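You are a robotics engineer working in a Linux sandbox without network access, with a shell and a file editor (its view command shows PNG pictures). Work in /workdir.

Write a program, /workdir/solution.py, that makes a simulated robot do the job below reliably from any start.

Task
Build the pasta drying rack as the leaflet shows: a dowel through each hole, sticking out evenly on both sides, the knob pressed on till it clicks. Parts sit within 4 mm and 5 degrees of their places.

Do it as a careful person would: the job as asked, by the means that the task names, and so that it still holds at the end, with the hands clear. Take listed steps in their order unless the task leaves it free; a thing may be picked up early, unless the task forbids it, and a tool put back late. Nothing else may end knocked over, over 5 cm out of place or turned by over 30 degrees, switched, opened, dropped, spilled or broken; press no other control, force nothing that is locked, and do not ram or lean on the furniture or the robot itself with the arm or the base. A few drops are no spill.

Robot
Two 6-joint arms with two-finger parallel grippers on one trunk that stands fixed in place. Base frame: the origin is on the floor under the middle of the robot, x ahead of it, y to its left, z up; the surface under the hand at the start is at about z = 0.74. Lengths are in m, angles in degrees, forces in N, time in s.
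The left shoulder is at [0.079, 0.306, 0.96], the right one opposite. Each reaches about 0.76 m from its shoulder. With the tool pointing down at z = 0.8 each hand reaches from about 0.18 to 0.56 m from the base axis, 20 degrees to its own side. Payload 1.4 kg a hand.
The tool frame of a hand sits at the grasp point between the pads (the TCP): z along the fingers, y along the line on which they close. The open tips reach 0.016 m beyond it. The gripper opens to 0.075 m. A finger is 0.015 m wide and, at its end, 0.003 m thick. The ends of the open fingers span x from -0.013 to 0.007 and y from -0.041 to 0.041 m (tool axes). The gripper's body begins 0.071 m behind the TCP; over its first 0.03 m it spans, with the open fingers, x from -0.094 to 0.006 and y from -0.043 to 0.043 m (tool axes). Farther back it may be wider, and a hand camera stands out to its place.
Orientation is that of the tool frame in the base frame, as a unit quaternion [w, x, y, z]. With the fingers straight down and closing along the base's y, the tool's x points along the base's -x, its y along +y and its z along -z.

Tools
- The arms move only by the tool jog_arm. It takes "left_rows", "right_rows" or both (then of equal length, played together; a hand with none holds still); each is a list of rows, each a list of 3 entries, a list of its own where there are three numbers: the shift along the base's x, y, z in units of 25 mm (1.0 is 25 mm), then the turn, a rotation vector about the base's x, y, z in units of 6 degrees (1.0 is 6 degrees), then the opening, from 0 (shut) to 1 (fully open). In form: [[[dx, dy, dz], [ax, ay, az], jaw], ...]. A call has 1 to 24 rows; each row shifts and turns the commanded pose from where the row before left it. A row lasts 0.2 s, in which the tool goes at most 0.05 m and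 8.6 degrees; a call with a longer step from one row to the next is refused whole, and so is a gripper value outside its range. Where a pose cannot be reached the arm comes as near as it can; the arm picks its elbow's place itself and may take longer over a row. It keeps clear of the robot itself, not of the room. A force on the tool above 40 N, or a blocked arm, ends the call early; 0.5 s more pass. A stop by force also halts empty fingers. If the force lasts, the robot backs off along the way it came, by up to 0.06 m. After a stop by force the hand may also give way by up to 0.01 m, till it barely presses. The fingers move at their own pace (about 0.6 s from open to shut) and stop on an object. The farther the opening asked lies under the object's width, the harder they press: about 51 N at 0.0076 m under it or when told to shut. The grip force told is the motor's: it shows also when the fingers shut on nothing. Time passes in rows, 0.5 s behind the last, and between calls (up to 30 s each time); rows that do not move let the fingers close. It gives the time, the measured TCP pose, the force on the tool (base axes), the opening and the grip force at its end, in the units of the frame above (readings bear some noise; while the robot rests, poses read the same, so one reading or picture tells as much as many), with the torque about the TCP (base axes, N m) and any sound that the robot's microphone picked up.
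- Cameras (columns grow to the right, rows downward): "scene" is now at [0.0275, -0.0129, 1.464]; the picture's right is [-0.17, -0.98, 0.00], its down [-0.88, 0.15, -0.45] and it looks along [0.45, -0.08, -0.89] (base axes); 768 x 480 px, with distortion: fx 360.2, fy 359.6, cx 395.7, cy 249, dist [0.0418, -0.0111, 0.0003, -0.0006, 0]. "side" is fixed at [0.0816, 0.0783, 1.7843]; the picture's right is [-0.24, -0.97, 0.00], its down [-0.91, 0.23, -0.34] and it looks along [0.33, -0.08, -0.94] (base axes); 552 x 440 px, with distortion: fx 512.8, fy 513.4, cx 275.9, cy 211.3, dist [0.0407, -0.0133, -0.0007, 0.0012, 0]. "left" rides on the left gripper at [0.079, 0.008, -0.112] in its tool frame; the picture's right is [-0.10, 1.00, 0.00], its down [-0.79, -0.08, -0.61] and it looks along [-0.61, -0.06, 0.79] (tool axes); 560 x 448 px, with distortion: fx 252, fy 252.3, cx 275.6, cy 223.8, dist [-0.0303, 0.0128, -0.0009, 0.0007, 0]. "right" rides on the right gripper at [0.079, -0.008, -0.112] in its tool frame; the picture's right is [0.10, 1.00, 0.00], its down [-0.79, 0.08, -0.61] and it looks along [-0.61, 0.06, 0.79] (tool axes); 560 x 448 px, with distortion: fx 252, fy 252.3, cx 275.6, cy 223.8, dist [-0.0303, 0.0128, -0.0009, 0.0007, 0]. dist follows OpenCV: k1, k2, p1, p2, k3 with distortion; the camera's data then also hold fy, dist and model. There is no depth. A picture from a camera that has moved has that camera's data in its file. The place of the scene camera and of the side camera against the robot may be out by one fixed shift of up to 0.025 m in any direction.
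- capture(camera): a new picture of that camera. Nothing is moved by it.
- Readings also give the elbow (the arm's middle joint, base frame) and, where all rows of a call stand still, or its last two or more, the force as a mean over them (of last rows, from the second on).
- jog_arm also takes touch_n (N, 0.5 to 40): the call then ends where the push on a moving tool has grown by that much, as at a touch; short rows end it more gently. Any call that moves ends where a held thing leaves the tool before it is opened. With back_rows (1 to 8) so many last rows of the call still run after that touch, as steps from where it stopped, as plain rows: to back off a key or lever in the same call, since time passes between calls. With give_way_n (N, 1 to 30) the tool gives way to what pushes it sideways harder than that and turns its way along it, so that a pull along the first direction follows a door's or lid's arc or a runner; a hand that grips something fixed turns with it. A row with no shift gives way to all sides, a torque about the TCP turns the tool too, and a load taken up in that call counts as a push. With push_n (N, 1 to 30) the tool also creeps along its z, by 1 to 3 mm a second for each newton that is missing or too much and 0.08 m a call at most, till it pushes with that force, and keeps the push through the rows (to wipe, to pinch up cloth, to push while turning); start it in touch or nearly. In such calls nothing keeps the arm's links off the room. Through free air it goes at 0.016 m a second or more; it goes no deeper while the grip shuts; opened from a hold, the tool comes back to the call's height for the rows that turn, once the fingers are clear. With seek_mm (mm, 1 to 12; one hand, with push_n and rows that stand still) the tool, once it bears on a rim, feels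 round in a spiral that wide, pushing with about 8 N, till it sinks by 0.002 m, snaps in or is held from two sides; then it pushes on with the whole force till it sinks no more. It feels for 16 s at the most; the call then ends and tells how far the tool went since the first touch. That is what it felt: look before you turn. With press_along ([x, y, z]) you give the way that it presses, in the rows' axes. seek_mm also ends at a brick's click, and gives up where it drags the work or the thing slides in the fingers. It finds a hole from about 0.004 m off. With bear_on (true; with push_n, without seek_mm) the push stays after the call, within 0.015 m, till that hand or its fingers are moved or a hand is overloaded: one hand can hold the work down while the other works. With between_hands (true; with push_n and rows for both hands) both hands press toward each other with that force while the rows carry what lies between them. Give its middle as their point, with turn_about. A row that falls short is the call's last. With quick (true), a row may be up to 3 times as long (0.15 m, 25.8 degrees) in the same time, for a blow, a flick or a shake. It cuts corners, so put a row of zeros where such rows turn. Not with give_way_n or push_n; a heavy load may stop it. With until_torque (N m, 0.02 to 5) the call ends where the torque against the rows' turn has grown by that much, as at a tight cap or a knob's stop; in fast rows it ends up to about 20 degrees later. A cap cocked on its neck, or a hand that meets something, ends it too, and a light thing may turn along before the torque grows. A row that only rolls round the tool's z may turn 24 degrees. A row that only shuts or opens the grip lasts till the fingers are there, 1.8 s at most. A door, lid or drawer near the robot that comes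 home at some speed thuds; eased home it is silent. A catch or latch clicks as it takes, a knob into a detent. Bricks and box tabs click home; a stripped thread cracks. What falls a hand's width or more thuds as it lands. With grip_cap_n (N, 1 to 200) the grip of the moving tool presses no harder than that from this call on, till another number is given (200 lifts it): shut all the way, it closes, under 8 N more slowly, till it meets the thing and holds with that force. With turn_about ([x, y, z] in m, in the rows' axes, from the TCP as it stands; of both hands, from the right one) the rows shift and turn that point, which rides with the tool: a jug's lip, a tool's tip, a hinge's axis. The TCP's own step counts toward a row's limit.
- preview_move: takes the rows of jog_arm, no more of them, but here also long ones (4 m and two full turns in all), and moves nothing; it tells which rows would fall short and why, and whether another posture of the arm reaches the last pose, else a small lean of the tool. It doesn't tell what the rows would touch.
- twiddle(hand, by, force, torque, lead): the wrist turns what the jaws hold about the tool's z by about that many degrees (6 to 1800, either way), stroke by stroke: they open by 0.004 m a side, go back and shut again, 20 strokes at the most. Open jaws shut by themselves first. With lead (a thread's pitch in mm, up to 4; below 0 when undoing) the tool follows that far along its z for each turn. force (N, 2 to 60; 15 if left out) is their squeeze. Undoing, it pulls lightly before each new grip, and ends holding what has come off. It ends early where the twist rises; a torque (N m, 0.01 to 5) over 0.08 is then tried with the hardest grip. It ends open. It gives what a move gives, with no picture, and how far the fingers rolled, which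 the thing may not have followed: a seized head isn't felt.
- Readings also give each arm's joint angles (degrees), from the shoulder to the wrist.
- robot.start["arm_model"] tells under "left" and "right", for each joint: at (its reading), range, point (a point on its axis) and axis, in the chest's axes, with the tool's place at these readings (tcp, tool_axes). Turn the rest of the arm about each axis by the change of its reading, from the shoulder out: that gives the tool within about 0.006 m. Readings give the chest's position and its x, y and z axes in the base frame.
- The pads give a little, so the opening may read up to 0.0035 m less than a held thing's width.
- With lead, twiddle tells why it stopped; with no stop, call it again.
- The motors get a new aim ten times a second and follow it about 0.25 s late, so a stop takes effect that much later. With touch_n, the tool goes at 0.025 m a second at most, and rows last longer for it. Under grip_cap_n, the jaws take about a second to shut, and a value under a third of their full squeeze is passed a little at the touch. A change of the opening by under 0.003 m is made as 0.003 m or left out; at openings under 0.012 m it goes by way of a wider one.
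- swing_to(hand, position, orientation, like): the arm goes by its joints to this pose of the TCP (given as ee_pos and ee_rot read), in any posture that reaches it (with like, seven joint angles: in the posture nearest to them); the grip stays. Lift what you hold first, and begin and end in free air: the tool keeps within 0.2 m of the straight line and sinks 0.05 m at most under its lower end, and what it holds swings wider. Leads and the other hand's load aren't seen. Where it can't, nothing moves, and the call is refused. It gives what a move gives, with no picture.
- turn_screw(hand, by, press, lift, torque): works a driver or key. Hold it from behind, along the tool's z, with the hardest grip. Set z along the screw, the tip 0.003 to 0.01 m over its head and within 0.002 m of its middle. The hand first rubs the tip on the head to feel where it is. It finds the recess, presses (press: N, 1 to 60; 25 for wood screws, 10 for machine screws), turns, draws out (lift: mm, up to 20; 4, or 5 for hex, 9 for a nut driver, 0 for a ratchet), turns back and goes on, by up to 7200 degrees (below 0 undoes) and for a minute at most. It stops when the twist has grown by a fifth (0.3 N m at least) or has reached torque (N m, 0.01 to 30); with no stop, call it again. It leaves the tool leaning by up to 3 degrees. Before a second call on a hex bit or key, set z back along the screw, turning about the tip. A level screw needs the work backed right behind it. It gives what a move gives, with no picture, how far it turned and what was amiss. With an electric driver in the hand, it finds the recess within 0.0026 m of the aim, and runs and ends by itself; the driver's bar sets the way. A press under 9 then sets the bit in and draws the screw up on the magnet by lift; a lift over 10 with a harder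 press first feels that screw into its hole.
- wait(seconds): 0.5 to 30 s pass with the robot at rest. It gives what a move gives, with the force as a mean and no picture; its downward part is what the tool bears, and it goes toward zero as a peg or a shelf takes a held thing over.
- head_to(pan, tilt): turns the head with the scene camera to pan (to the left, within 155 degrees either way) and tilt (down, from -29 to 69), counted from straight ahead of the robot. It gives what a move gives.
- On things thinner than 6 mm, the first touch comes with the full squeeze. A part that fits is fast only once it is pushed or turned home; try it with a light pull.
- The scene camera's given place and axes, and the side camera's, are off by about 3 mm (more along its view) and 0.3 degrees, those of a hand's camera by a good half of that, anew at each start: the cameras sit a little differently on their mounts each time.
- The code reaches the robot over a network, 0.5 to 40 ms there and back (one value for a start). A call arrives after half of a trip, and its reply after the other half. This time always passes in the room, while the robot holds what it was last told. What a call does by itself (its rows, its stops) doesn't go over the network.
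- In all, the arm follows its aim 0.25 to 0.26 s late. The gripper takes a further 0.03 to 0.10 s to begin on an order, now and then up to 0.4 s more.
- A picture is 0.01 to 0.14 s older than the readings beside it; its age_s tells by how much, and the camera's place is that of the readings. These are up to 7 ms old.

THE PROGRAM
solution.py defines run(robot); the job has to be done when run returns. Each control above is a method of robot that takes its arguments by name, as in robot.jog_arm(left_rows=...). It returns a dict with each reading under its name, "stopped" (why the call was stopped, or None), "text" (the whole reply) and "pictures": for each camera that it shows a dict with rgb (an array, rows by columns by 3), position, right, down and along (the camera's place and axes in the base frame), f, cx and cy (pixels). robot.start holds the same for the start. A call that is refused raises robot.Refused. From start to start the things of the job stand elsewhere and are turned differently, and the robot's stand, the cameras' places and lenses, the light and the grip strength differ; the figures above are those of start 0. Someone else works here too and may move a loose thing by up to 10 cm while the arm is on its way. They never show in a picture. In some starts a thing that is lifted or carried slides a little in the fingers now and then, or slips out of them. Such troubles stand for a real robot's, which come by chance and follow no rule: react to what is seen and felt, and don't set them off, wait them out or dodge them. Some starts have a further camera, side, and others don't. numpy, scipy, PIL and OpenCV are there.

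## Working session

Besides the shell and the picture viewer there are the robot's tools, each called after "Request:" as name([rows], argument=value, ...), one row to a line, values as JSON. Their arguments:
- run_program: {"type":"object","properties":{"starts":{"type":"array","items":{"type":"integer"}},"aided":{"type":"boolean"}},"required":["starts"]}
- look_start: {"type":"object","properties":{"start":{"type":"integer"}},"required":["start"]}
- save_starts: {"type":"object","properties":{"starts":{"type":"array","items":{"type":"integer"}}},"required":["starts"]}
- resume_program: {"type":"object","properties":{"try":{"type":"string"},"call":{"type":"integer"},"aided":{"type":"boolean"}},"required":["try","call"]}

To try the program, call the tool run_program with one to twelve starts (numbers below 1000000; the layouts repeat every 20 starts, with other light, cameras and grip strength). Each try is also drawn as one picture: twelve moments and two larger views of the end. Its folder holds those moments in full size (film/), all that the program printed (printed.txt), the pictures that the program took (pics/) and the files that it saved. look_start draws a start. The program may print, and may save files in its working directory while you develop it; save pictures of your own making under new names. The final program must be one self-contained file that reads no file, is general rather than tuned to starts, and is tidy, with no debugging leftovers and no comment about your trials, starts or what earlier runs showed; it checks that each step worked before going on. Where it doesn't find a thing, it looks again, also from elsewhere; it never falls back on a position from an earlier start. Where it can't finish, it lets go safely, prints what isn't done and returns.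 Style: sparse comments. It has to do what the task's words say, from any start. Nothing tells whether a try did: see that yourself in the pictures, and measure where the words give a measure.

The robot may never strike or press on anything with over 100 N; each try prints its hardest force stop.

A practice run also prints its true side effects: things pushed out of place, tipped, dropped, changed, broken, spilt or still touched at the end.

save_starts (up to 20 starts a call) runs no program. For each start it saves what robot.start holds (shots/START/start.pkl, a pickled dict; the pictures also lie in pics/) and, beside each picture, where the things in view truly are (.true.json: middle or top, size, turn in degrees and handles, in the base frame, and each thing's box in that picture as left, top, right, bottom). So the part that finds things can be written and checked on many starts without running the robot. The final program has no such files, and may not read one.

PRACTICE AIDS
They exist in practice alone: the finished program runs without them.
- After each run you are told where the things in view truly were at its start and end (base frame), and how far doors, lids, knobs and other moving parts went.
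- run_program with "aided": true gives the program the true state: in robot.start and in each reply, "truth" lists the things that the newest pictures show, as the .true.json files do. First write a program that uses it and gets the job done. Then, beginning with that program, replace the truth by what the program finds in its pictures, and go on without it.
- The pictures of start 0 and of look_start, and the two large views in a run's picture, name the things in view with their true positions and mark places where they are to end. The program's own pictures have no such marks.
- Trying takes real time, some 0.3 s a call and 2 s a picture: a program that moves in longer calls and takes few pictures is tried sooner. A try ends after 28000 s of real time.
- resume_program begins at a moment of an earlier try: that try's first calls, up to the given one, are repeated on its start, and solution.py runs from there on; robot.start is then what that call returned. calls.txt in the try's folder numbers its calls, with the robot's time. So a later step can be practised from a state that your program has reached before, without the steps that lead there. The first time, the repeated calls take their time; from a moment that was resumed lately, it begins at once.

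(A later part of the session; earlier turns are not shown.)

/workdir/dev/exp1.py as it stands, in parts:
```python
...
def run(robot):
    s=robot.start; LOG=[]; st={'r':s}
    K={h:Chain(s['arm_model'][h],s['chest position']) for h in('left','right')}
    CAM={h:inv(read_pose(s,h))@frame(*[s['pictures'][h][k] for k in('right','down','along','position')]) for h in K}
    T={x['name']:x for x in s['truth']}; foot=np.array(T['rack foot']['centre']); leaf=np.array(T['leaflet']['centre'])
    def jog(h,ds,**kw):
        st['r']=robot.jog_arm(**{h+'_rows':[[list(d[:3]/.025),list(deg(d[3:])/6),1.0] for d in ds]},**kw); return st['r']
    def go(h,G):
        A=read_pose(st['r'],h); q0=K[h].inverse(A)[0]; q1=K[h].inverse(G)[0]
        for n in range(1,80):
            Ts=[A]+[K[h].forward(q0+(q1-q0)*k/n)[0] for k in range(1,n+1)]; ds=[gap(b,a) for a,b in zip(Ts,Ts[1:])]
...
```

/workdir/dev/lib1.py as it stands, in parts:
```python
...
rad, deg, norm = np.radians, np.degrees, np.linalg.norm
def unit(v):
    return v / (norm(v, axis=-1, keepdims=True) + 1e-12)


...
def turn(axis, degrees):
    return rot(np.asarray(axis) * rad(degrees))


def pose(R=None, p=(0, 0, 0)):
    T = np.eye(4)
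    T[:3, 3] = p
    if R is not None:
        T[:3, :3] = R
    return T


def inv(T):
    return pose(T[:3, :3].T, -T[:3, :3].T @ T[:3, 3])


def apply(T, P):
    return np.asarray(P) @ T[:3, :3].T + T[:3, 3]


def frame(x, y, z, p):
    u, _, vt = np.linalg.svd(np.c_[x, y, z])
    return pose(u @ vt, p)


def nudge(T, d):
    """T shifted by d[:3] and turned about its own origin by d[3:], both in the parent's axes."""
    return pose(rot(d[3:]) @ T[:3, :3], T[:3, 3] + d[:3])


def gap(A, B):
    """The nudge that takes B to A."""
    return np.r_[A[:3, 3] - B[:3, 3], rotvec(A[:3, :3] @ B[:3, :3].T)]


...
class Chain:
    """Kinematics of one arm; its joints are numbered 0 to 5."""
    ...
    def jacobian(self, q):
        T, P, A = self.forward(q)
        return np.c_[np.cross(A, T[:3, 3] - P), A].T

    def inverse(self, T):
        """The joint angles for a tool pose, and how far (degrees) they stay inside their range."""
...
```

View /workdir/v/a.png

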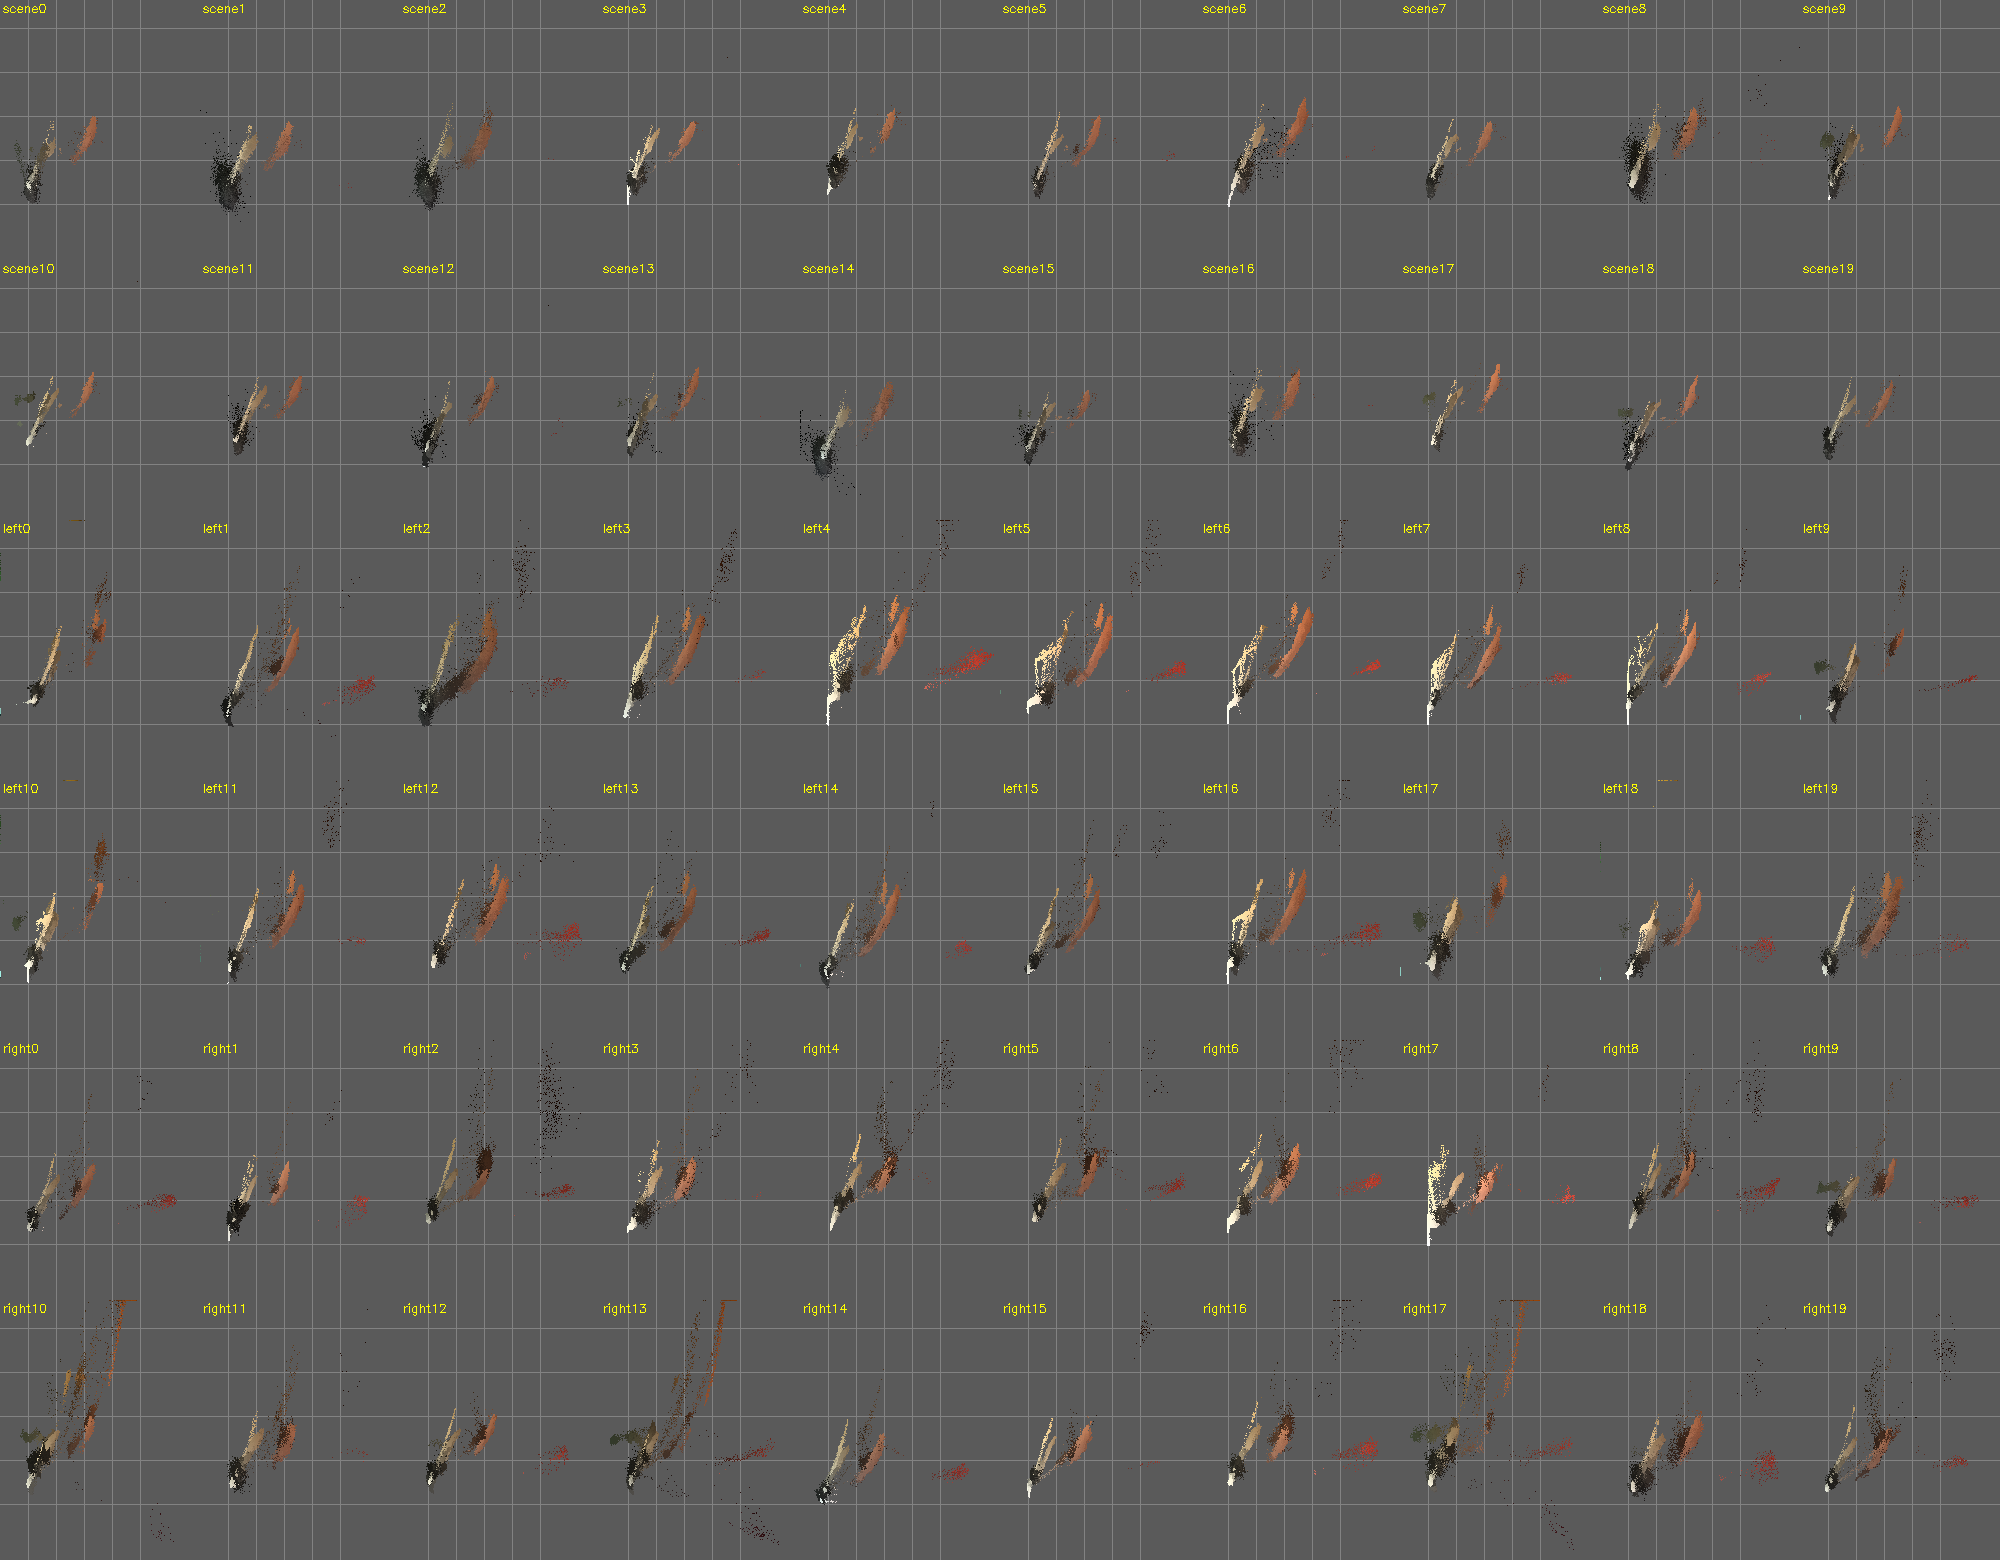

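```bash
cd /workdir; cat > dev/lib2.py <<'E'


# ---------------------------------------------------------------- parts and their edges

TABLE = 0.74
FOOT_HALF, FOOT_HEIGHT, MORTISE_HALF = (0.085, 0.065), 0.03, (0.0145, 0.0095)
POST_HALF, TENON, TENON_HALF, POST_TOP, PIN, PIN_RADIUS = 0.014, 0.022, 0.009, 0.272, 0.010, 0.004
HOLES, HOLE_RADIUS = 0.084 + 0.024 * np.arange(8), 0.0054
DOWEL_HALF, DOWEL_RADIUS, KNOB_RADIUS = 0.14, 0.005, 0.016
WOOD, PALE, RED = 0, 1, 2


def edge_rows(P, T, N1, N2, colour, depth, weight):
    """One row per sample: point, tangent, the normals of both faces, colour, breadth of the faces, weight."""
    n = len(P)
    return np.hstack([np.broadcast_to(v, (n, 3)) for v in (P, T, N1, N2)] + [np.tile([colour, depth, weight], (n, 1))])


def line(a, b, N1, N2, colour, depth, step, weight=1.0):
    a, b = np.asarray(a, float), np.asarray(b, float)
    n = max(3, int(norm(b - a) / step))
    s = np.linspace(0.002, norm(b - a) - 0.002, n)[:, None]
    return edge_rows(a + unit(b - a) * s, unit(b - a), N1, N2, colour, depth, weight)


def ring(centre, normal, radius, colour, depth, inward=False, n=16):
    u = unit(np.cross(normal, X if abs(normal[0]) < 0.8 else Y))
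    a = np.arange(n)[:, None] * 2 * np.pi / n
    out = np.cos(a) * u + np.sin(a) * np.cross(normal, u)
    return edge_rows(centre + radius * out, np.cross(normal, out), normal, -out if inward else out, colour, depth, 1.0)


def box_edges(lo, hi, step):
    rows, size = [], hi - lo
    for k in range(3):
        i, j = (k + 1) % 3, (k + 2) % 3
        for si in (-1, 1):
            for sj in (-1, 1):
                a = np.where(si * np.eye(3)[i] + sj * np.eye(3)[j] > 0, hi, lo)
                rows.append(line(a, a + size[k] * np.eye(3)[k], si * np.eye(3)[i], sj * np.eye(3)[j],
                                 WOOD, min(size[i], size[j]), step if size[k] > 0.05 else 0.004))
    return np.vstack(rows)


class Shape:
    """Fixed edges plus boxes (lo, hi), rods (a, b, radius) and balls (centre, radius)."""

    def __init__(self, rims=(), cuts=(), boxes=(), rods=(), balls=()):
        self.rims, self.cuts, self.boxes, self.rods, self.balls = list(rims), list(cuts), boxes, rods, balls

    def edges(self, eye, focal):
        """The samples that face the eye; columns 6 to 8 then point away from the material."""
        out = []
        for rows, cut in [(r, False) for r in self.rims] + [(r, True) for r in self.cuts]:
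            v = eye - rows[:, :3]
            c1, c2 = (unit(v) * rows[:, 6:9]).sum(1), (unit(v) * rows[:, 9:12]).sum(1)
            rows, scale = rows.copy(), rows[:, 13] * focal / norm(v, axis=1)
            if cut:
                seen = c1 * scale > 2.0
                rows[:, 6:9] = rows[:, 9:12]
            else:
                front, back = np.maximum(c1, c2) * scale, np.minimum(c1, c2) * scale
                seen = (front > 2.0) & ((back < 0.3) | (back > 3.0) & (rows[:, 12] == WOOD))
                rows[:, 14] *= np.where(back > 3.0, 0.6, np.where(np.minimum(abs(c1), abs(c2)) * scale < 3.5, 0.5, 1))
                rows[:, 6:9] += rows[:, 9:12]
            out.append(rows[seen])
        for a, b, radius in self.rods:
            side = unit(np.cross(b - a, eye - a))
            off = np.cross(unit(b - a), np.cross(eye - a, unit(b - a)))
            k = min(radius / norm(off), 0.9)
            for s in (-1, 1):
                n = s * side * np.sqrt(1 - k * k) + k * unit(off)
                out.append(line(a + radius * n, b + radius * n, n, n, PALE, 2 * radius, 0.005))
        for centre, radius in self.balls:
            k = radius / norm(eye - centre)
            rows = ring(centre + k * k * (eye - centre), unit(eye - centre), radius * np.sqrt(1 - k * k), RED, radius, n=48)
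            rows[:, 6:9] = rows[:, 9:12]
            out.append(rows)
        return np.vstack(out)

    def hides(self, eye, P, margin):
        d, hidden = P - eye, np.zeros(len(P), bool)
        for lo, hi in self.boxes:
            t = (np.array([lo - margin, hi + margin])[:, None] - eye) / np.where(abs(d) < 1e-9, 1e-9, d)
            enter, leave = t.min(0).max(1), t.max(0).min(1)
            hidden |= (enter < leave) & (enter < 1) & (leave > 0)
        for a, b, radius in list(self.rods) + [(c, c + 1e-6 * X, r) for c, r in self.balls]:
            e, w = b - a, eye - a
            dd, de = (d * d).sum(1), d @ e
            s = np.clip((dd * (w @ e) - de * (d @ w)) / (dd * (e @ e) - de * de + 1e-18), 0, 1)
            t = np.clip((s * de - d @ w) / dd, 0, 1)
            hidden |= norm(w + t[:, None] * d - s[:, None] * e, axis=1) < radius + margin
        return hidden


def hole_axis(k):
    return Y if k % 2 == 0 else X


def make_shapes():
    lo, hi = np.array([-FOOT_HALF[0], -FOOT_HALF[1], 0]), np.array([*FOOT_HALF, FOOT_HEIGHT])
    rim = box_edges(lo, hi, 0.008)
    rim[rim[:, 2] < 0.001, 14] = 0.4
    a, b, top = MORTISE_HALF[0] * X, MORTISE_HALF[1] * Y, FOOT_HEIGHT * Z
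    cuts = [line(top + s * u - v, top + s * u + v, Z, -s * unit(u), WOOD, 0.018, 0.0025)
            for u, v in ((a, b), (b, a)) for s in (-1, 1)]
    foot = Shape([rim], [np.vstack(cuts)], [(lo, hi)])
    body = np.array([-POST_HALF, -POST_HALF, TENON]), np.array([POST_HALF, POST_HALF, POST_TOP])
    tenon = np.array([-TENON_HALF, -POST_HALF, 0]), np.array([TENON_HALF, POST_HALF, TENON])
    rim, low = box_edges(*body, 0.005), box_edges(*tenon, 0.004)
    rim = rim[(rim[:, 2] > TENON + 0.001) | (abs(rim[:, 0]) > POST_HALF - 0.001)]
    cuts = [ring(z * Z + s * POST_HALF * hole_axis(k), s * hole_axis(k), HOLE_RADIUS, WOOD, 0.009, True)
            for k, z in enumerate(HOLES) for s in (-1, 1)]
    post = Shape([rim, low[low[:, 2] < TENON - 0.001]], [np.vstack(cuts)], [body, tenon])
    ends = [ring(s * DOWEL_HALF * X, s * X, DOWEL_RADIUS - 0.0003, PALE, 0.03) for s in (-1, 1)]
    dowel = Shape(ends, rods=[(-DOWEL_HALF * X, DOWEL_HALF * X, DOWEL_RADIUS)])
    return foot, post, dowel, Shape(balls=[(np.zeros(3), KNOB_RADIUS)])


FOOT, POST, DOWEL, KNOB = make_shapes()


# ---------------------------------------------------------------- fitting poses to pictures

def spread(mm, degrees, R=None):
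    """Covariance of a nudge from its deviations along the columns of R."""
    C = np.diag(np.r_[np.ones(3) * mm / 1000, np.ones(3) * rad(degrees)] ** 2 + 1e-12)
    B = np.kron(np.eye(2), np.eye(3) if R is None else R)
    return B @ C @ B.T


def ramp(v, lo, hi):
    return np.clip((v - lo) / (hi - lo), 0, 1)


class Body:
    """A pose in its parent's frame, with what is believed about it before the next fit."""

    def __init__(self, T, cov=None, parent=None, shape=None):
        self.T, self.parent, self.shape = T, parent, shape
        self.expect(cov)

    def expect(self, cov, T=None):
        self.T = self.T if T is None else T
        self.mean, self.cov = self.T.copy(), cov

    @property
    def world(self):
        return self.T if self.parent is None else self.parent.world @ self.T

    def attach(self, parent):
        T, self.parent = self.world, parent
        self.expect(None, T if parent is None else inv(parent.world) @ T)

    def lineage(self):
        return [self] + (self.parent.lineage() if self.parent else [])


class View:
    """A picture, its colour classes and the body that stands for its camera."""

    def __init__(self, pic):
        self.told = frame(pic['right'], pic['down'], pic['along'], pic['position'])
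        self.eye = Body(self.told)
        self.f, self.c = np.array([pic['f'], pic.get('fy', pic['f'])]), np.array([pic['cx'], pic['cy']])
        self.dist = np.array(pic.get('dist', np.zeros(5)), float)
        self.rgb = cv2.GaussianBlur(np.asarray(pic['rgb'], np.float32)[..., :3], (0, 0), 0.7)
        self.size = np.array(self.rgb.shape[1::-1])
        log = np.log(self.rgb + 4)
        a, b = log[..., 0] - log[..., 1], log[..., 1] - log[..., 2]
        warm, top = a - 0.45 * b, self.rgb.max(2)
        red = ramp(a - 1.2 * b, 0.22, 0.38)
        wood = ramp(warm, 0.07, 0.14) * (1 - ramp(a - 1.2 * b, 0.3, 0.45))
        pale = ramp(b, 0.11, 0.2) * (1 - ramp(warm, 0.07, 0.14)) * ramp(top, 45, 70) * ramp(a, -0.04, -0.01)
        dark = (1 - ramp(top, 95, 120)) * (1 - ramp(a + b, 0.22, 0.32))
        self.log, self.kinds = log, np.dstack([wood, pale, red, dark]).astype(np.float32)
        self.bias, self.found = 0.0, {}

    def project(self, P):
        C = apply(inv(self.eye.world), P)
        z = np.maximum(C[..., 2], 1e-3)
        x, y = C[..., 0] / z, C[..., 1] / z
        k1, k2, p1, p2, k3 = self.dist
        r2 = np.minimum(x * x + y * y, 2.5)
        s = 1 + r2 * (k1 + r2 * (k2 + r2 * k3))
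        return np.stack([x * s + 2 * p1 * x * y + p2 * (r2 + 2 * x * x),
                         y * s + p1 * (r2 + 2 * y * y) + 2 * p2 * x * y], -1) * self.f + self.c

    def rays(self, uv):
        K = np.array([[self.f[0], 0, self.c[0]], [0, self.f[1], self.c[1]], [0, 0, 1]])
        n = cv2.undistortPoints(np.array(uv, float).reshape(-1, 1, 2), K, self.dist)[:, 0]
        return unit(np.c_[n, np.ones(len(n))] @ self.eye.world[:3, :3].T)

    def within(self, uv, border=0):
        return ((uv >= border) & (uv <= self.size - 1 - border)).all(-1)

    @staticmethod
    def sample(image, uv, mode=cv2.INTER_LINEAR):
        uv = uv.astype(np.float32)
        return cv2.remap(image, uv[..., 0], uv[..., 1], mode, borderMode=cv2.BORDER_REPLICATE)


class Outline:
    """The edge samples of one body that a view should show."""

    def __init__(self, view, body, others, border=4):
        self.view, self.body = view, body
        eye, T = view.eye.world[:3, 3], body.world
        rows = body.shape.edges(apply(inv(T), eye), view.f[0])
        P = apply(T, rows[:, :3])
        keep = view.within(view.project(P), border) & ((P - eye) @ view.eye.world[:3, 2] > 0.03) & (P[:, 2] > TABLE - 0.02)
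        rows, P = rows[keep], P[keep]
        keep = np.ones(len(P), bool)
        for other in others:
            back = inv(other.world)
            margin = -0.0012 if other is body else 0.0008 + 1.2 * norm(other.world[:3, 3] - eye) / view.f[0]
            keep &= ~other.shape.hides(apply(back, eye), apply(back, P), margin)
        rows, P = rows[keep], P[keep]
        self.points, self.colour, self.weight = rows[:, :3], rows[:, 12].astype(int), rows[:, 14]
        self.uv = view.project(P)
        along = unit(view.project(P + 1e-4 * rows[:, 3:6] @ T[:3, :3].T) - self.uv)
        out = view.project(P + 1e-4 * rows[:, 6:9] @ T[:3, :3].T) - self.uv
        n = along[:, ::-1] * [1, -1]
        self.normal = n * np.where((n * out).sum(1) < 0, -1, 1)[:, None]
        self.depth = rows[:, 13] * view.f[0] / norm(P - eye, axis=1)

    def derive(self, free):
        """Pixels of the samples, and their derivatives by the nudges of the free bodies."""
        P = apply(self.body.world, self.points)
        uv = self.view.project(P)
        D = np.stack([self.view.project(P + 1e-5 * e) - uv for e in (X, Y, Z)], -1) / 1e-5
        J = np.zeros((len(P), 2, 6 * len(free)))
        for k, b in enumerate(free):
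            sign = (b in self.body.lineage()) - (b in self.view.eye.lineage())
            if sign:
                R = b.parent.world[:3, :3] if b.parent else np.eye(3)
                J[..., 6 * k:6 * k + 3] = sign * D @ R
                J[..., 6 * k + 3:6 * k + 6] = sign * np.cross((P - b.world[:3, 3])[:, None], D) @ R
        return uv, J

    def measure(self, reach):
        """Seek each sample's edge along its normal."""
        view, rows = self.view, np.arange(len(self.uv))
        s = np.arange(-reach - 3, reach + 3.01, 0.5)
        at = self.uv[:, None] + self.normal[:, None] * s[:, None]
        rgb, kinds = view.sample(view.rgb, at, cv2.INTER_CUBIC), view.sample(view.kinds, at)
        light = 255 * (np.maximum(rgb, 0) / 255) ** GAMMA
        slope = norm(light[:, 5:-3] - light[:, 3:-5], axis=2)
        step = norm(np.log(np.maximum(rgb[:, 6:-2], 0) + 12) - np.log(np.maximum(rgb[:, 2:-6], 0) + 12), axis=2)
        own = kinds[rows, :, self.colour]
        inside = np.maximum(own[:, :-8], own[:, 1:-7])
        s = s[4:-4]
        peak = np.zeros(slope.shape, bool)
        peak[:, 1:-1] = (slope[:, 1:-1] >= slope[:, :-2]) & (slope[:, 1:-1] > slope[:, 2:])
        k = np.argmax(peak * np.sqrt(np.minimum(step, 0.6)) * inside * np.exp(-0.5 * (s / reach) ** 2), 1)
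        k = np.clip(k, 1, len(s) - 2)
        a, b, c = (slope[rows, k + d] for d in (-1, 0, 1))
        offset = s[k] + 0.25 * np.clip((a - c) / (a - 2 * b + c - 1e-9), -2, 2)
        self.seen = self.uv + self.normal * offset[:, None]
        self.good = peak[rows, k] & (inside[rows, k] > 0.4) & (step[rows, k] > 0.07)
        self.trust = self.weight * self.good * ramp(step[rows, k], 0.03, 0.2)
        self.polarity = np.clip((rgb[rows, k + 8] - rgb[rows, k]).mean(1) / 100, -1, 1)
        self.covered = kinds[:, len(s) // 2, 3] > 0.5
        self.covered &= ~self.good


GAMMA = 1.5


def movable(views, bodies):
    free = []
    for b in [v.eye for v in views] + list(bodies):
        free += [n for n in b.lineage() if n.cov is not None and n not in free]
    return free


def search(view, bodies, free, blockers=(), rounds=6, count=700):
    """Coarse alignment: draw nudges of the free bodies from their priors and keep what fits the picture best."""
    rng = np.random.default_rng(0)
    n = 6 * len(free)
    L = np.zeros((n, n))
    for k, b in enumerate(free):
        L[6 * k:6 * k + 6, 6 * k:6 * k + 6] = np.linalg.cholesky(b.cov)
    outlines = [o for o in (Outline(view, b, list(bodies) + list(blockers), -15) for b in bodies) if len(o.uv)]
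    if not outlines or not free:
        return
    pick = rng.permutation(sum(len(o.uv) for o in outlines))[:260]
    uv, J = (np.concatenate(v)[pick] for v in zip(*(o.derive(free) for o in outlines)))
    normal, colour, depth, weight = (np.concatenate([getattr(o, k) for o in outlines])[pick]
                                     for k in ('normal', 'colour', 'depth', 'weight'))
    J = J @ L
    _, size, V = np.linalg.svd(np.einsum('ij,ijk->ik', normal, J) / np.sqrt(len(uv)), full_matrices=False)
    V, size = V[size > 0.15], size[size > 0.15]
    if not len(size) or size[0] < 1.0:
        return
    J = (J @ V.T).astype(np.float32)
    seeds, width = np.zeros((1, len(size))), np.full(len(size), 1.3)
    for tolerance in np.geomspace(np.clip(size[0] * 0.7, 2.0, 8.0), 1.5, rounds):
        z = np.vstack([seeds, seeds[rng.integers(len(seeds), size=count)] + rng.normal(size=(count, len(size))) * width])
        at = uv + np.einsum('ijk,nk->nij', J, z.astype(np.float32))
        inner = at - normal * np.minimum(tolerance, depth / 2)[:, None]
        outer = at + normal * np.minimum(tolerance, np.maximum(depth / 2, 2.5))[:, None]
        kinds = view.sample(view.kinds, inner)
        contrast = norm(view.sample(view.log, inner) - view.sample(view.log, outer), axis=2)
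        match = np.take_along_axis(kinds, colour[None, :, None], 2)[..., 0] * ramp(contrast, 0.05, 0.4)
        match = np.where(view.within(at), np.maximum(match, 0.35 * kinds[..., 3]), 0.35)
        score = match @ weight / weight.sum() - 0.004 * (z * z).sum(1)
        seeds = z[np.argsort(-score)[:12]]
        width = np.minimum(width, np.maximum(0.8 * tolerance / size, 0.05))
    d = L @ V.T @ seeds[0]
    for k, b in enumerate(free):
        b.T = nudge(b.T, d[6 * k:6 * k + 6])


def refine(views, bodies, blockers=(), reaches=(4, 3, 2, 1.5, 1.5)):
    """Fit all free bodies and cameras to the edges; leaves .post (covariance) on them and .found on the views."""
    free = movable(views, bodies)
    n = 6 * len(free)
    for reach in reaches:
        outlines = [Outline(v, b, list(bodies) + list(blockers)) for v in views for b in bodies]
        outlines = [o for o in outlines if len(o.uv) > 3]
        for o in outlines:
            o.measure(reach)
        for v in views:
            v.found = {}
        for _ in range(3):
            H, g = np.zeros((n + len(views),) * 2), np.zeros(n + len(views))
            for k, b in enumerate(free):
                info = np.linalg.inv(b.cov)
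                H[6 * k:6 * k + 6, 6 * k:6 * k + 6] = info
                g[6 * k:6 * k + 6] = info @ gap(b.mean, b.T)
            for k, v in enumerate(views):
                H[n + k, n + k], g[n + k] = 1 / 0.15 ** 2, -v.bias / 0.15 ** 2
            for o in outlines:
                uv, J = o.derive(free)
                A = np.c_[np.einsum('ij,ijk->ik', o.normal, J), np.zeros((len(uv), len(views)))]
                A[:, n + views.index(o.view)] = -o.polarity
                miss = ((o.seen - uv) * o.normal).sum(1) + o.polarity * o.view.bias
                w = (o.trust / 0.45) ** 2 / (1 + (miss / (0.28 * reach)) ** 2) ** 1.5
                H += A.T @ (A * w[:, None])
                g += A.T @ (w * miss)
                o.hit = o.good & (abs(miss) < 0.8)
                o.view.found[o.body] = o
            d = np.linalg.solve(H, g)
            for k, b in enumerate(free):
                b.T = nudge(b.T, d[6 * k:6 * k + 6])
            for k, v in enumerate(views):
                v.bias += d[n + k]
    C = np.linalg.inv(H)
    for k, b in enumerate(free):
        b.post = C[6 * k:6 * k + 6, 6 * k:6 * k + 6]
    return free, C[:n, :n]


def support(view, body):
    """How many of a body's samples lie on edges of the picture, and their share of those in sight."""
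    o = view.found.get(body)
    if o is None:
        return 0, 0.0
    return int(o.hit.sum()), float(o.weight @ o.hit / max(o.weight @ ~o.covered, 1))
E
cat > dev/util.py <<'E'
import pickle, glob, json, time, sys
np.set_printoptions(precision=3,suppress=True,linewidth=170)
def overlay(v,bodies=None,scale=2):
    im=cv2.resize(np.clip(v.rgb,0,255).astype(np.uint8),None,fx=scale,fy=scale,interpolation=cv2.INTER_CUBIC)
    for b,o in v.found.items():
        uv=v.project(apply(b.world,o.points))
        for u,h,c in zip(uv,o.hit,o.covered):
            x,y=np.round((u+.5)*scale-.5).astype(int); im[max(y,0):y+2,max(x,0):x+2]=(0,255,0) if h else (0,120,255) if c else (255,0,255)
    return im
def sheet(ims,cols,name='v/a.png',labels=None):
    h=max(i.shape[0] for i in ims); w=max(i.shape[1] for i in ims); rows=(len(ims)+cols-1)//cols
    W=np.zeros((rows*h,cols*w,3),np.uint8)
    for k,i in enumerate(ims):
        i=np.ascontiguousarray(i).copy()
        if labels: cv2.putText(i,str(labels[k]),(4,16),0,.5,(0,0,0),3); cv2.putText(i,str(labels[k]),(4,16),0,.5,(255,255,0),1)
        W[k//cols*h:k//cols*h+i.shape[0],k%cols*w:k%cols*w+i.shape[1]]=i
    cv2.imwrite(name,W[...,::-1])
def d6(d): return np.r_[d[:3]*1e3,deg(d[3:])].round(2)
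E
cat > dev/an1.py <<'E'
for f in('lib1','lib2','util'): exec(open(f'dev/{f}.py').read())
L=pickle.load(open('runs/005_start18/log.pkl','rb')); s=pickle.load(open('shots/18/start.pkl','rb'))
def read_pose(r,h):
    q=r[h+'_ee_rot']; return pose(Rotation.from_quat([*q[1:],q[0]]).as_matrix(), r[h+'_ee_pos'])
K={h:Chain(s['arm_model'][h],s['chest position']) for h in('left','right')}
foot=Body(pose(turn(Z,-74),[.486,-.009,.74]),None,shape=FOOT)
R=turn(Z,1)@np.array([[0,0,1],[0,-1,0],[1,0,0.]]); post=Body(pose(R,np.array([.443,.123,.754])-R@[0,0,.141]),None,shape=POST)
V=[]
t=time.time()
for e in L[1:]:
    v=View(e['pic']); h=e['h']; T=read_pose(e['r'],h); q=K[h].inverse(T)[0]; J=K[h].jacobian(q)
    v.tool=Body(T,J@np.diag(rad([1,1,1,2,2,2])**2)@J.T+spread(2,.3)); v.eye=Body(inv(T)@v.told,None,v.tool); v.q=q; v.e=e; v.read=T
    search(v,[foot,post],[v.tool]); refine([v],[foot,post]); V.append(v)
print('time/view',(time.time()-t)/len(V))
post.expect(spread([2,2,0],[0,0,1])); sub=[v for v in V if v.e['tag']=='rand' and support(v,post)[1]>.6][::3]; refine(sub,[foot,post],reaches=(2,1.5)); print(d6(gap(post.T,post.mean))); post.expect(None)
out=[]
for v in V:
    refine([v],[foot,post],reaches=(2,1.5,1.5))
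    out.append(dict(h=v.e['h'],tag=v.e['tag'],q=v.q,read=v.read,true=v.tool.T,cov=v.tool.post,sup=(support(v,foot),support(v,post)),e={k:x for k,x in v.e.items() if k!='pic'},bias=v.bias))
    if v.e['tag']=='rand': print(v.e['h'],deg(v.q).round(),d6(gap(v.tool.T,v.read)),np.round(out[-1]['sup'],2).ravel(),round(v.bias,2),'track',d6(gap(v.read,v.e['goal'])).round(1))
pickle.dump(out,open('dev/an1.pkl','wb'))
sheet([overlay(v,scale=1) for v in V if v.e['tag']=='rand'][::5][:9],3)
E
python3 dev/an1.py | sed 's/  */ /g'
```

```text
time/view 0.11173197012099009
[-0.29 1.38 0. -0. -0. -0.47]
left [21. 27. 91. 41. 64. 8.] [ 1.26 3.92 -6.7 2.86 0.99 0.64] [138. 0.97 136. 0.99] -0.02 track [-0.4 -0.3 1.6 -0.1 -0.2 -0.3]
left [ 42. 9. 117. 12. 101. 16.] [ 2.71 6.29 -6.14 2.57 0.17 1.18] [152. 0.99 81. 1. ] 0.01 track [ 0.2 -0.8 -3. -0.2 0.1 -0.4]
left [23. 35. 58. 67. 86. 23.] [ 0.12 3.88 -4.33 2.7 0.66 0.58] [110. 0.99 110. 0.99] -0.02 track [ 1.5 -0. 2.2 0. -0.7 0.3]
left [ 34. 35. 67. 62. 85. -84.] [ 3.99 5.09 -2.35 3.05 0.3 0.78] [137. 1. 154. 0.97] -0.07 track [ 0.4 0.3 0.2 0. -0.3 0.5]
left [27. 15. 86. 60. 99. 25.] [ 0.77 5.62 -2.84 2.54 0.41 0.44] [162. 0.97 112. 1. ] 0.04 track [-1.1 -1.9 -0.7 -0. 0.2 -0.5]
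left [ 46. 36. 88. 32. 121. 50.] [ 2.42 6.51 -2.58 2.75 -0.63 0.56] [132. 0.98 222. 0.99] -0.0 track [-0.1 2.7 3.1 -0.2 0.1 -0.2]
left [ 33. -9. 131. 13. 96. -19.] [ 2.62 5.62 -4.81 2.2 0.67 1.28] [162. 0.98 207. 0.97] 0.01 track [-0.7 -0.2 -2.5 -0.1 -0.3 0.6]
left [ 39. 26. 81. 45. 85. -16.] [ 3.01 6.37 -5.16 3.03 -0.19 1.19] [95. 0.99 5. 1. ] -0.07 track [ 4.2 -1.4 0.8 -0.3 -0.9 -0.2]
left [ 28. 3. 138. -15. 86. 37.] [ 2.83 3.5 -8.86 2.05 1.15 1.44] [135. 0.97 147. 1. ] 0.02 track [-4.9 0.3 -2.1 -0.3 0.9 -0.6]
left [ 54. 16. 89. 33. 114. 93.] [ 2.61 3.77 -10.08 2.73 -0.66 1.09] [144. 0.99 241. 0.96] 0.03 track [-0.5 -1. 2.1 -0.3 -0.4 -0. ]
left [ 19. 6. 133. -1. 73. 21.] [ 2.92 4.53 -8.49 2.15 1.37 1.49] [163. 0.97 201. 0.97] -0.01 track [ 1.4 0.4 -0.9 0.5 -0.1 0.6]
left [47. 32. 71. 53. 96. 2.] [ 2.53 5.9 -3.86 2.94 -0.61 0.79] [121. 0.99 60. 0.95] -0.04 track [ 1.2 -0.1 -0. -0.7 0.2 -0.2]
left [ 21. 9. 120. 17. 75. 47.] [ 2.04 4.2 -8.69 2.54 1.11 1.24] [159. 0.96 158. 0.99] 0.03 track [-0.4 1.8 -0.9 0.8 0.1 -0.4]
left [ 47. 23. 88. 46. 98. -55.] [ 4.52 6.77 -1.24 2.91 -0.52 0.96] [137. 0.99 59. 0.96] -0.13 track [-1.1 -0.9 2.5 -0.3 0.5 0.5]
left [ 55. 29. 105. 22. 113. -87.] [ 5.68 5. -0.68 3.09 -1.14 0.98] [105. 0.98 209. 0.96] -0.1 track [-0.8 1.9 -0.2 0. 0.2 -0. ]
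left [ 49. 24. 94. 33. 99. -24.] [ 3.13 5.5 -3.93 3.03 -0.69 0.88] [117. 1. 0. 0.] -0.05 track [ 1. -0.6 -2. 0.7 -0.3 -0.3]
left [ 31. -3. 121. 7. 90. -43.] [ 2.74 4.42 -6.26 1.99 0.99 1.76] [128. 1. 0. 0.] -0.0 track [-0.7 -1.1 0.1 0. 0.6 0.3]
left [ 29. 47. 65. 72. 63. -79.] [ 3.49 3.69 -3.2 3.4 0.23 -0.5 ] [119. 1. 87. 0.96] -0.08 track [ 0.7 0.8 1.6 -0.6 -0.3 0.3]
left [ 42. 35. 57. 70. 105. -43.] [ 3.42 4.76 -0.28 2.85 -0.25 0.62] [132. 0.98 194. 0.99] -0.07 track [ 0.2 1.5 -1.2 -0. 1. -0.3]
left [ 55. 36. 62. 81. 116. -78.] [ 5.58 1.84 1.54 3.05 -1.48 0.07] [103. 1. 255. 0.99] 0.04 track [-0.3 -2.8 0.6 -1. -0.3 0.1]
left [ 33. 39. 67. 79. 69. -66.] [ 5.15 5.88 -2.7 3.43 -0.14 -0.23] [138. 0.98 70. 0.94] -0.05 track [ 0.5 2.4 2.7 0.4 -0.2 -0.8]
left [ 58. 7. 113. 19. 111. -66.] [ 3.42 5.09 -3.2 2.64 -0.85 1.28] [132. 0.97 0. 0. ] -0.07 track [-0.2 -2. -3. -0.2 0.9 0.3]
left [ 46. 14. 112. 37. 98. -91.] [ 4.68 5.45 -0.89 3.16 -0.73 0.68] [140. 1. 130. 0.97] -0.06 track [ 0.8 -0.3 0.9 -0.6 -0.8 -0.2]
left [ 23. 18. 120. -8. 78. 64.] [ 2.79 1.1 -10.13 2. 1.2 1.49] [ 77. 0.97 164. 0.9 ] -0.05 track [-1.3 1.4 1.1 0.2 -0.5 -0.2]
left [ 27. 10. 137. -20. 60. 29.] [ 5.88 3.19 -10.39 2.24 1.43 1.81] [162. 0.97 125. 0.95] -0.01 track [-1.3 0. -2.3 0.1 0.7 0.7]
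left [23. 19. 99. 36. 86. 30.] [ 0.17 4.02 -5.3 2.59 0.83 0.76] [159. 0.97 145. 1. ] 0.0 track [-1. 0.1 0.5 -0.7 -0.6 -1.1]
right [ 29. 45. 68. 50. 67. -44.] [-1.94 6.64 4.26 0.56 -1.12 -2.25] [ 87. 0.96 269. 0.95] 0.06 track [-2. -1.5 0.8 -0.6 0.3 -0.3]
right [ 8. 13. 104. 37. 52. 3.] [ 1.11 0.89 5.56 0.35 -0.81 -1.99] [162. 0.97 220. 0.97] 0.08 track [ 1.7 -0.5 -1.3 -0.3 -0.5 0.3]
right [ 33. 17. 111. 12. 112. 17.] [ 0.82 4.81 8.34 2.56 -2.03 -1.76] [80. 1. 98. 0.93] 0.09 track [-1.1 0.8 3.3 0.3 0. 0.4]
right [ 25. 22. 81. 44. 88. -15.] [-0.37 6.61 6.7 1.71 -1.61 -2.08] [103. 0.96 231. 0.96] 0.12 track [ 2.4 2.1 -0.1 -0. -0.5 -0.4]
right [29. 31. 84. 40. 75. 49.] [ 3.24 2.21 5.22 0.86 -1.35 -2.51] [135. 0.99 218. 0.96] 0.07 track [-0.4 -4.8 -0.8 0.1 -0.2 0.5]
right [15. 32. 93. 27. 84. 19.] [ 3.14 2.49 6.88 1.06 -1.71 -2.32] [96. 0.98 65. 0.97] 0.06 track [-1.8 3.5 0.3 0.5 0.5 -0.5]
right [ 36. 18. 123. -3. 121. 35.] [-0.38 4.33 9.39 2.68 -2.16 -1.53] [87. 0.98 44. 0.99] 0.09 track [ 0.4 2.5 -1.2 -0.5 0.2 0.5]
right [ 22. 1. 151. -27. 69. -62.] [-6.45 4.11 9.11 1.98 -0.68 -1.52] [161. 0.96 161. 0.88] 0.07 track [ 0.7 -5. 0.1 0.5 0.5 -0.5]
right [ 54. 45. 58. 68. 109. 1.] [-2.67 10.57 1.48 2.33 -1.78 -2.1 ] [133. 1. 290. 0.94] 0.11 track [-1.4 1.8 1.3 0.7 -0.1 1. ]
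right [32. 41. 54. 57. 78. 58.] [ 2.9 3.19 5.08 1.09 -0.78 -2.22] [120. 0.96 148. 0.98] 0.07 track [ 2.3 -1.6 -3.4 -0.8 0.6 0.3]
right [17. 11. 88. 64. 86. 51.] [ 3.94 1.31 4.15 0.73 -2.06 -2.33] [112. 0.98 109. 0.98] 0.11 track [ 1.2 0. 1.7 0.8 -0.2 -0.4]
right [ 16. 31. 73. 63. 68. -13.] [ 1.33 5.17 3.86 0.3 -1.47 -2.21] [159. 0.95 288. 0.98] 0.09 track [-3.4 -0.2 0.4 -0.3 -0.1 -0.4]
right [ 36. 11. 123. 3. 72. -97.] [-6.27 2.1 5.91 1.63 -0.29 -2.07] [ 68. 1. 270. 0.96] 0.1 track [-0.4 1.2 -1.5 -0.2 0.6 0.4]
right [ 38. 39. 56. 75. 93. -94.] [-4.27 4.65 2.3 1.65 -1.62 -2.4 ] [106. 0.98 277. 0.87] 0.12 track [ 2. -1.8 3. 0.2 -0.5 0.7]
right [ 50. 43. 64. 73. 106. -76.] [-5.36 6.94 0.09 2.19 -1.94 -2.37] [ 94. 0.99 259. 0.96] 0.11 track [-0. 2. -0. 0. 0.1 -0.2]
right [ 37. 12. 107. 32. 98. 46.] [ 0.89 5.5 7. 1.91 -1.69 -2.02] [144. 0.99 230. 0.98] 0.1 track [-0.2 -1.2 -2.5 -0.2 0.2 0.2]
right [ 48. 13. 101. 37. 121. 62.] [-1.01 5.52 8.13 2.72 -1.9 -1.81] [109. 0.99 97. 0.97] 0.06 track [-0. 2.9 1. 0.8 0. 0.3]
right [ 24. 19. 103. 16. 68. -53.] [-4.37 5.71 7.6 1.5 -0.62 -1.82] [ 76. 1. 271. 0.97] 0.12 track [-0.5 -3.9 -0.4 0.2 -0.1 -0.7]
right [ 31. 30. 62. 61. 95. -46.] [-1.5 6.21 4.32 2.05 -1.55 -2.23] [121. 0.95 289. 0.92] 0.13 track [ 0.9 3.5 2. 0.1 -0. 0.8]
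right [ 26. 35. 66. 62. 67. -71.] [-3.26 6.28 4.82 0.63 -0.99 -2.09] [ 85. 0.99 295. 0.97] 0.1 track [-2.2 -1.9 -1.5 -0.3 -0.2 -0.8]
right [ 9. 2. 125. 28. 60. 72.] [ 1.59 -1.12 4.11 0.33 -1. -1.99] [142. 0.98 184. 0.93] 0.14 track [ 1.3 0.1 -2.2 -0.3 -0.2 0.2]
right [ 48. 49. 49. 63. 112. 76.] [ 0.58 6.03 6.3 2.21 -1.74 -2.1 ] [161. 0.98 111. 0.99] 0.11 track [-0.9 -2.7 3.5 0.8 -0.4 0.4]
right [ 35. 21. 103. 22. 83. 33.] [ 0.75 4.74 7.18 1.54 -1.1 -2.25] [143. 0.98 247. 0.96] 0.12 track [ 1.1 2.3 -4.4 -0.9 0.3 -0.8]
right [30. 30. 68. 67. 97. 43.] [ 2.8 5.15 4.83 1.36 -2.13 -2.24] [118. 1. 164. 0.95] 0.09 track [ 0.5 3.2 2.8 0.7 -0.8 0.6]
right [19. 18. 95. 59. 91. 58.] [ 4.58 0.63 3.02 0.37 -2.22 -2.4 ] [119. 1. 81. 0.97] 0.07 track [-2.6 -3.9 -0.4 -0.6 0.8 0.2]
right [ 26. 13. 121. 26. 61. -76.] [-3.3 2.71 5.71 0.57 -0.92 -2.31] [124. 0.98 236. 0.91] 0.03 track [ 1.2 0. -2.1 -0.4 1.1 -0.7]
```

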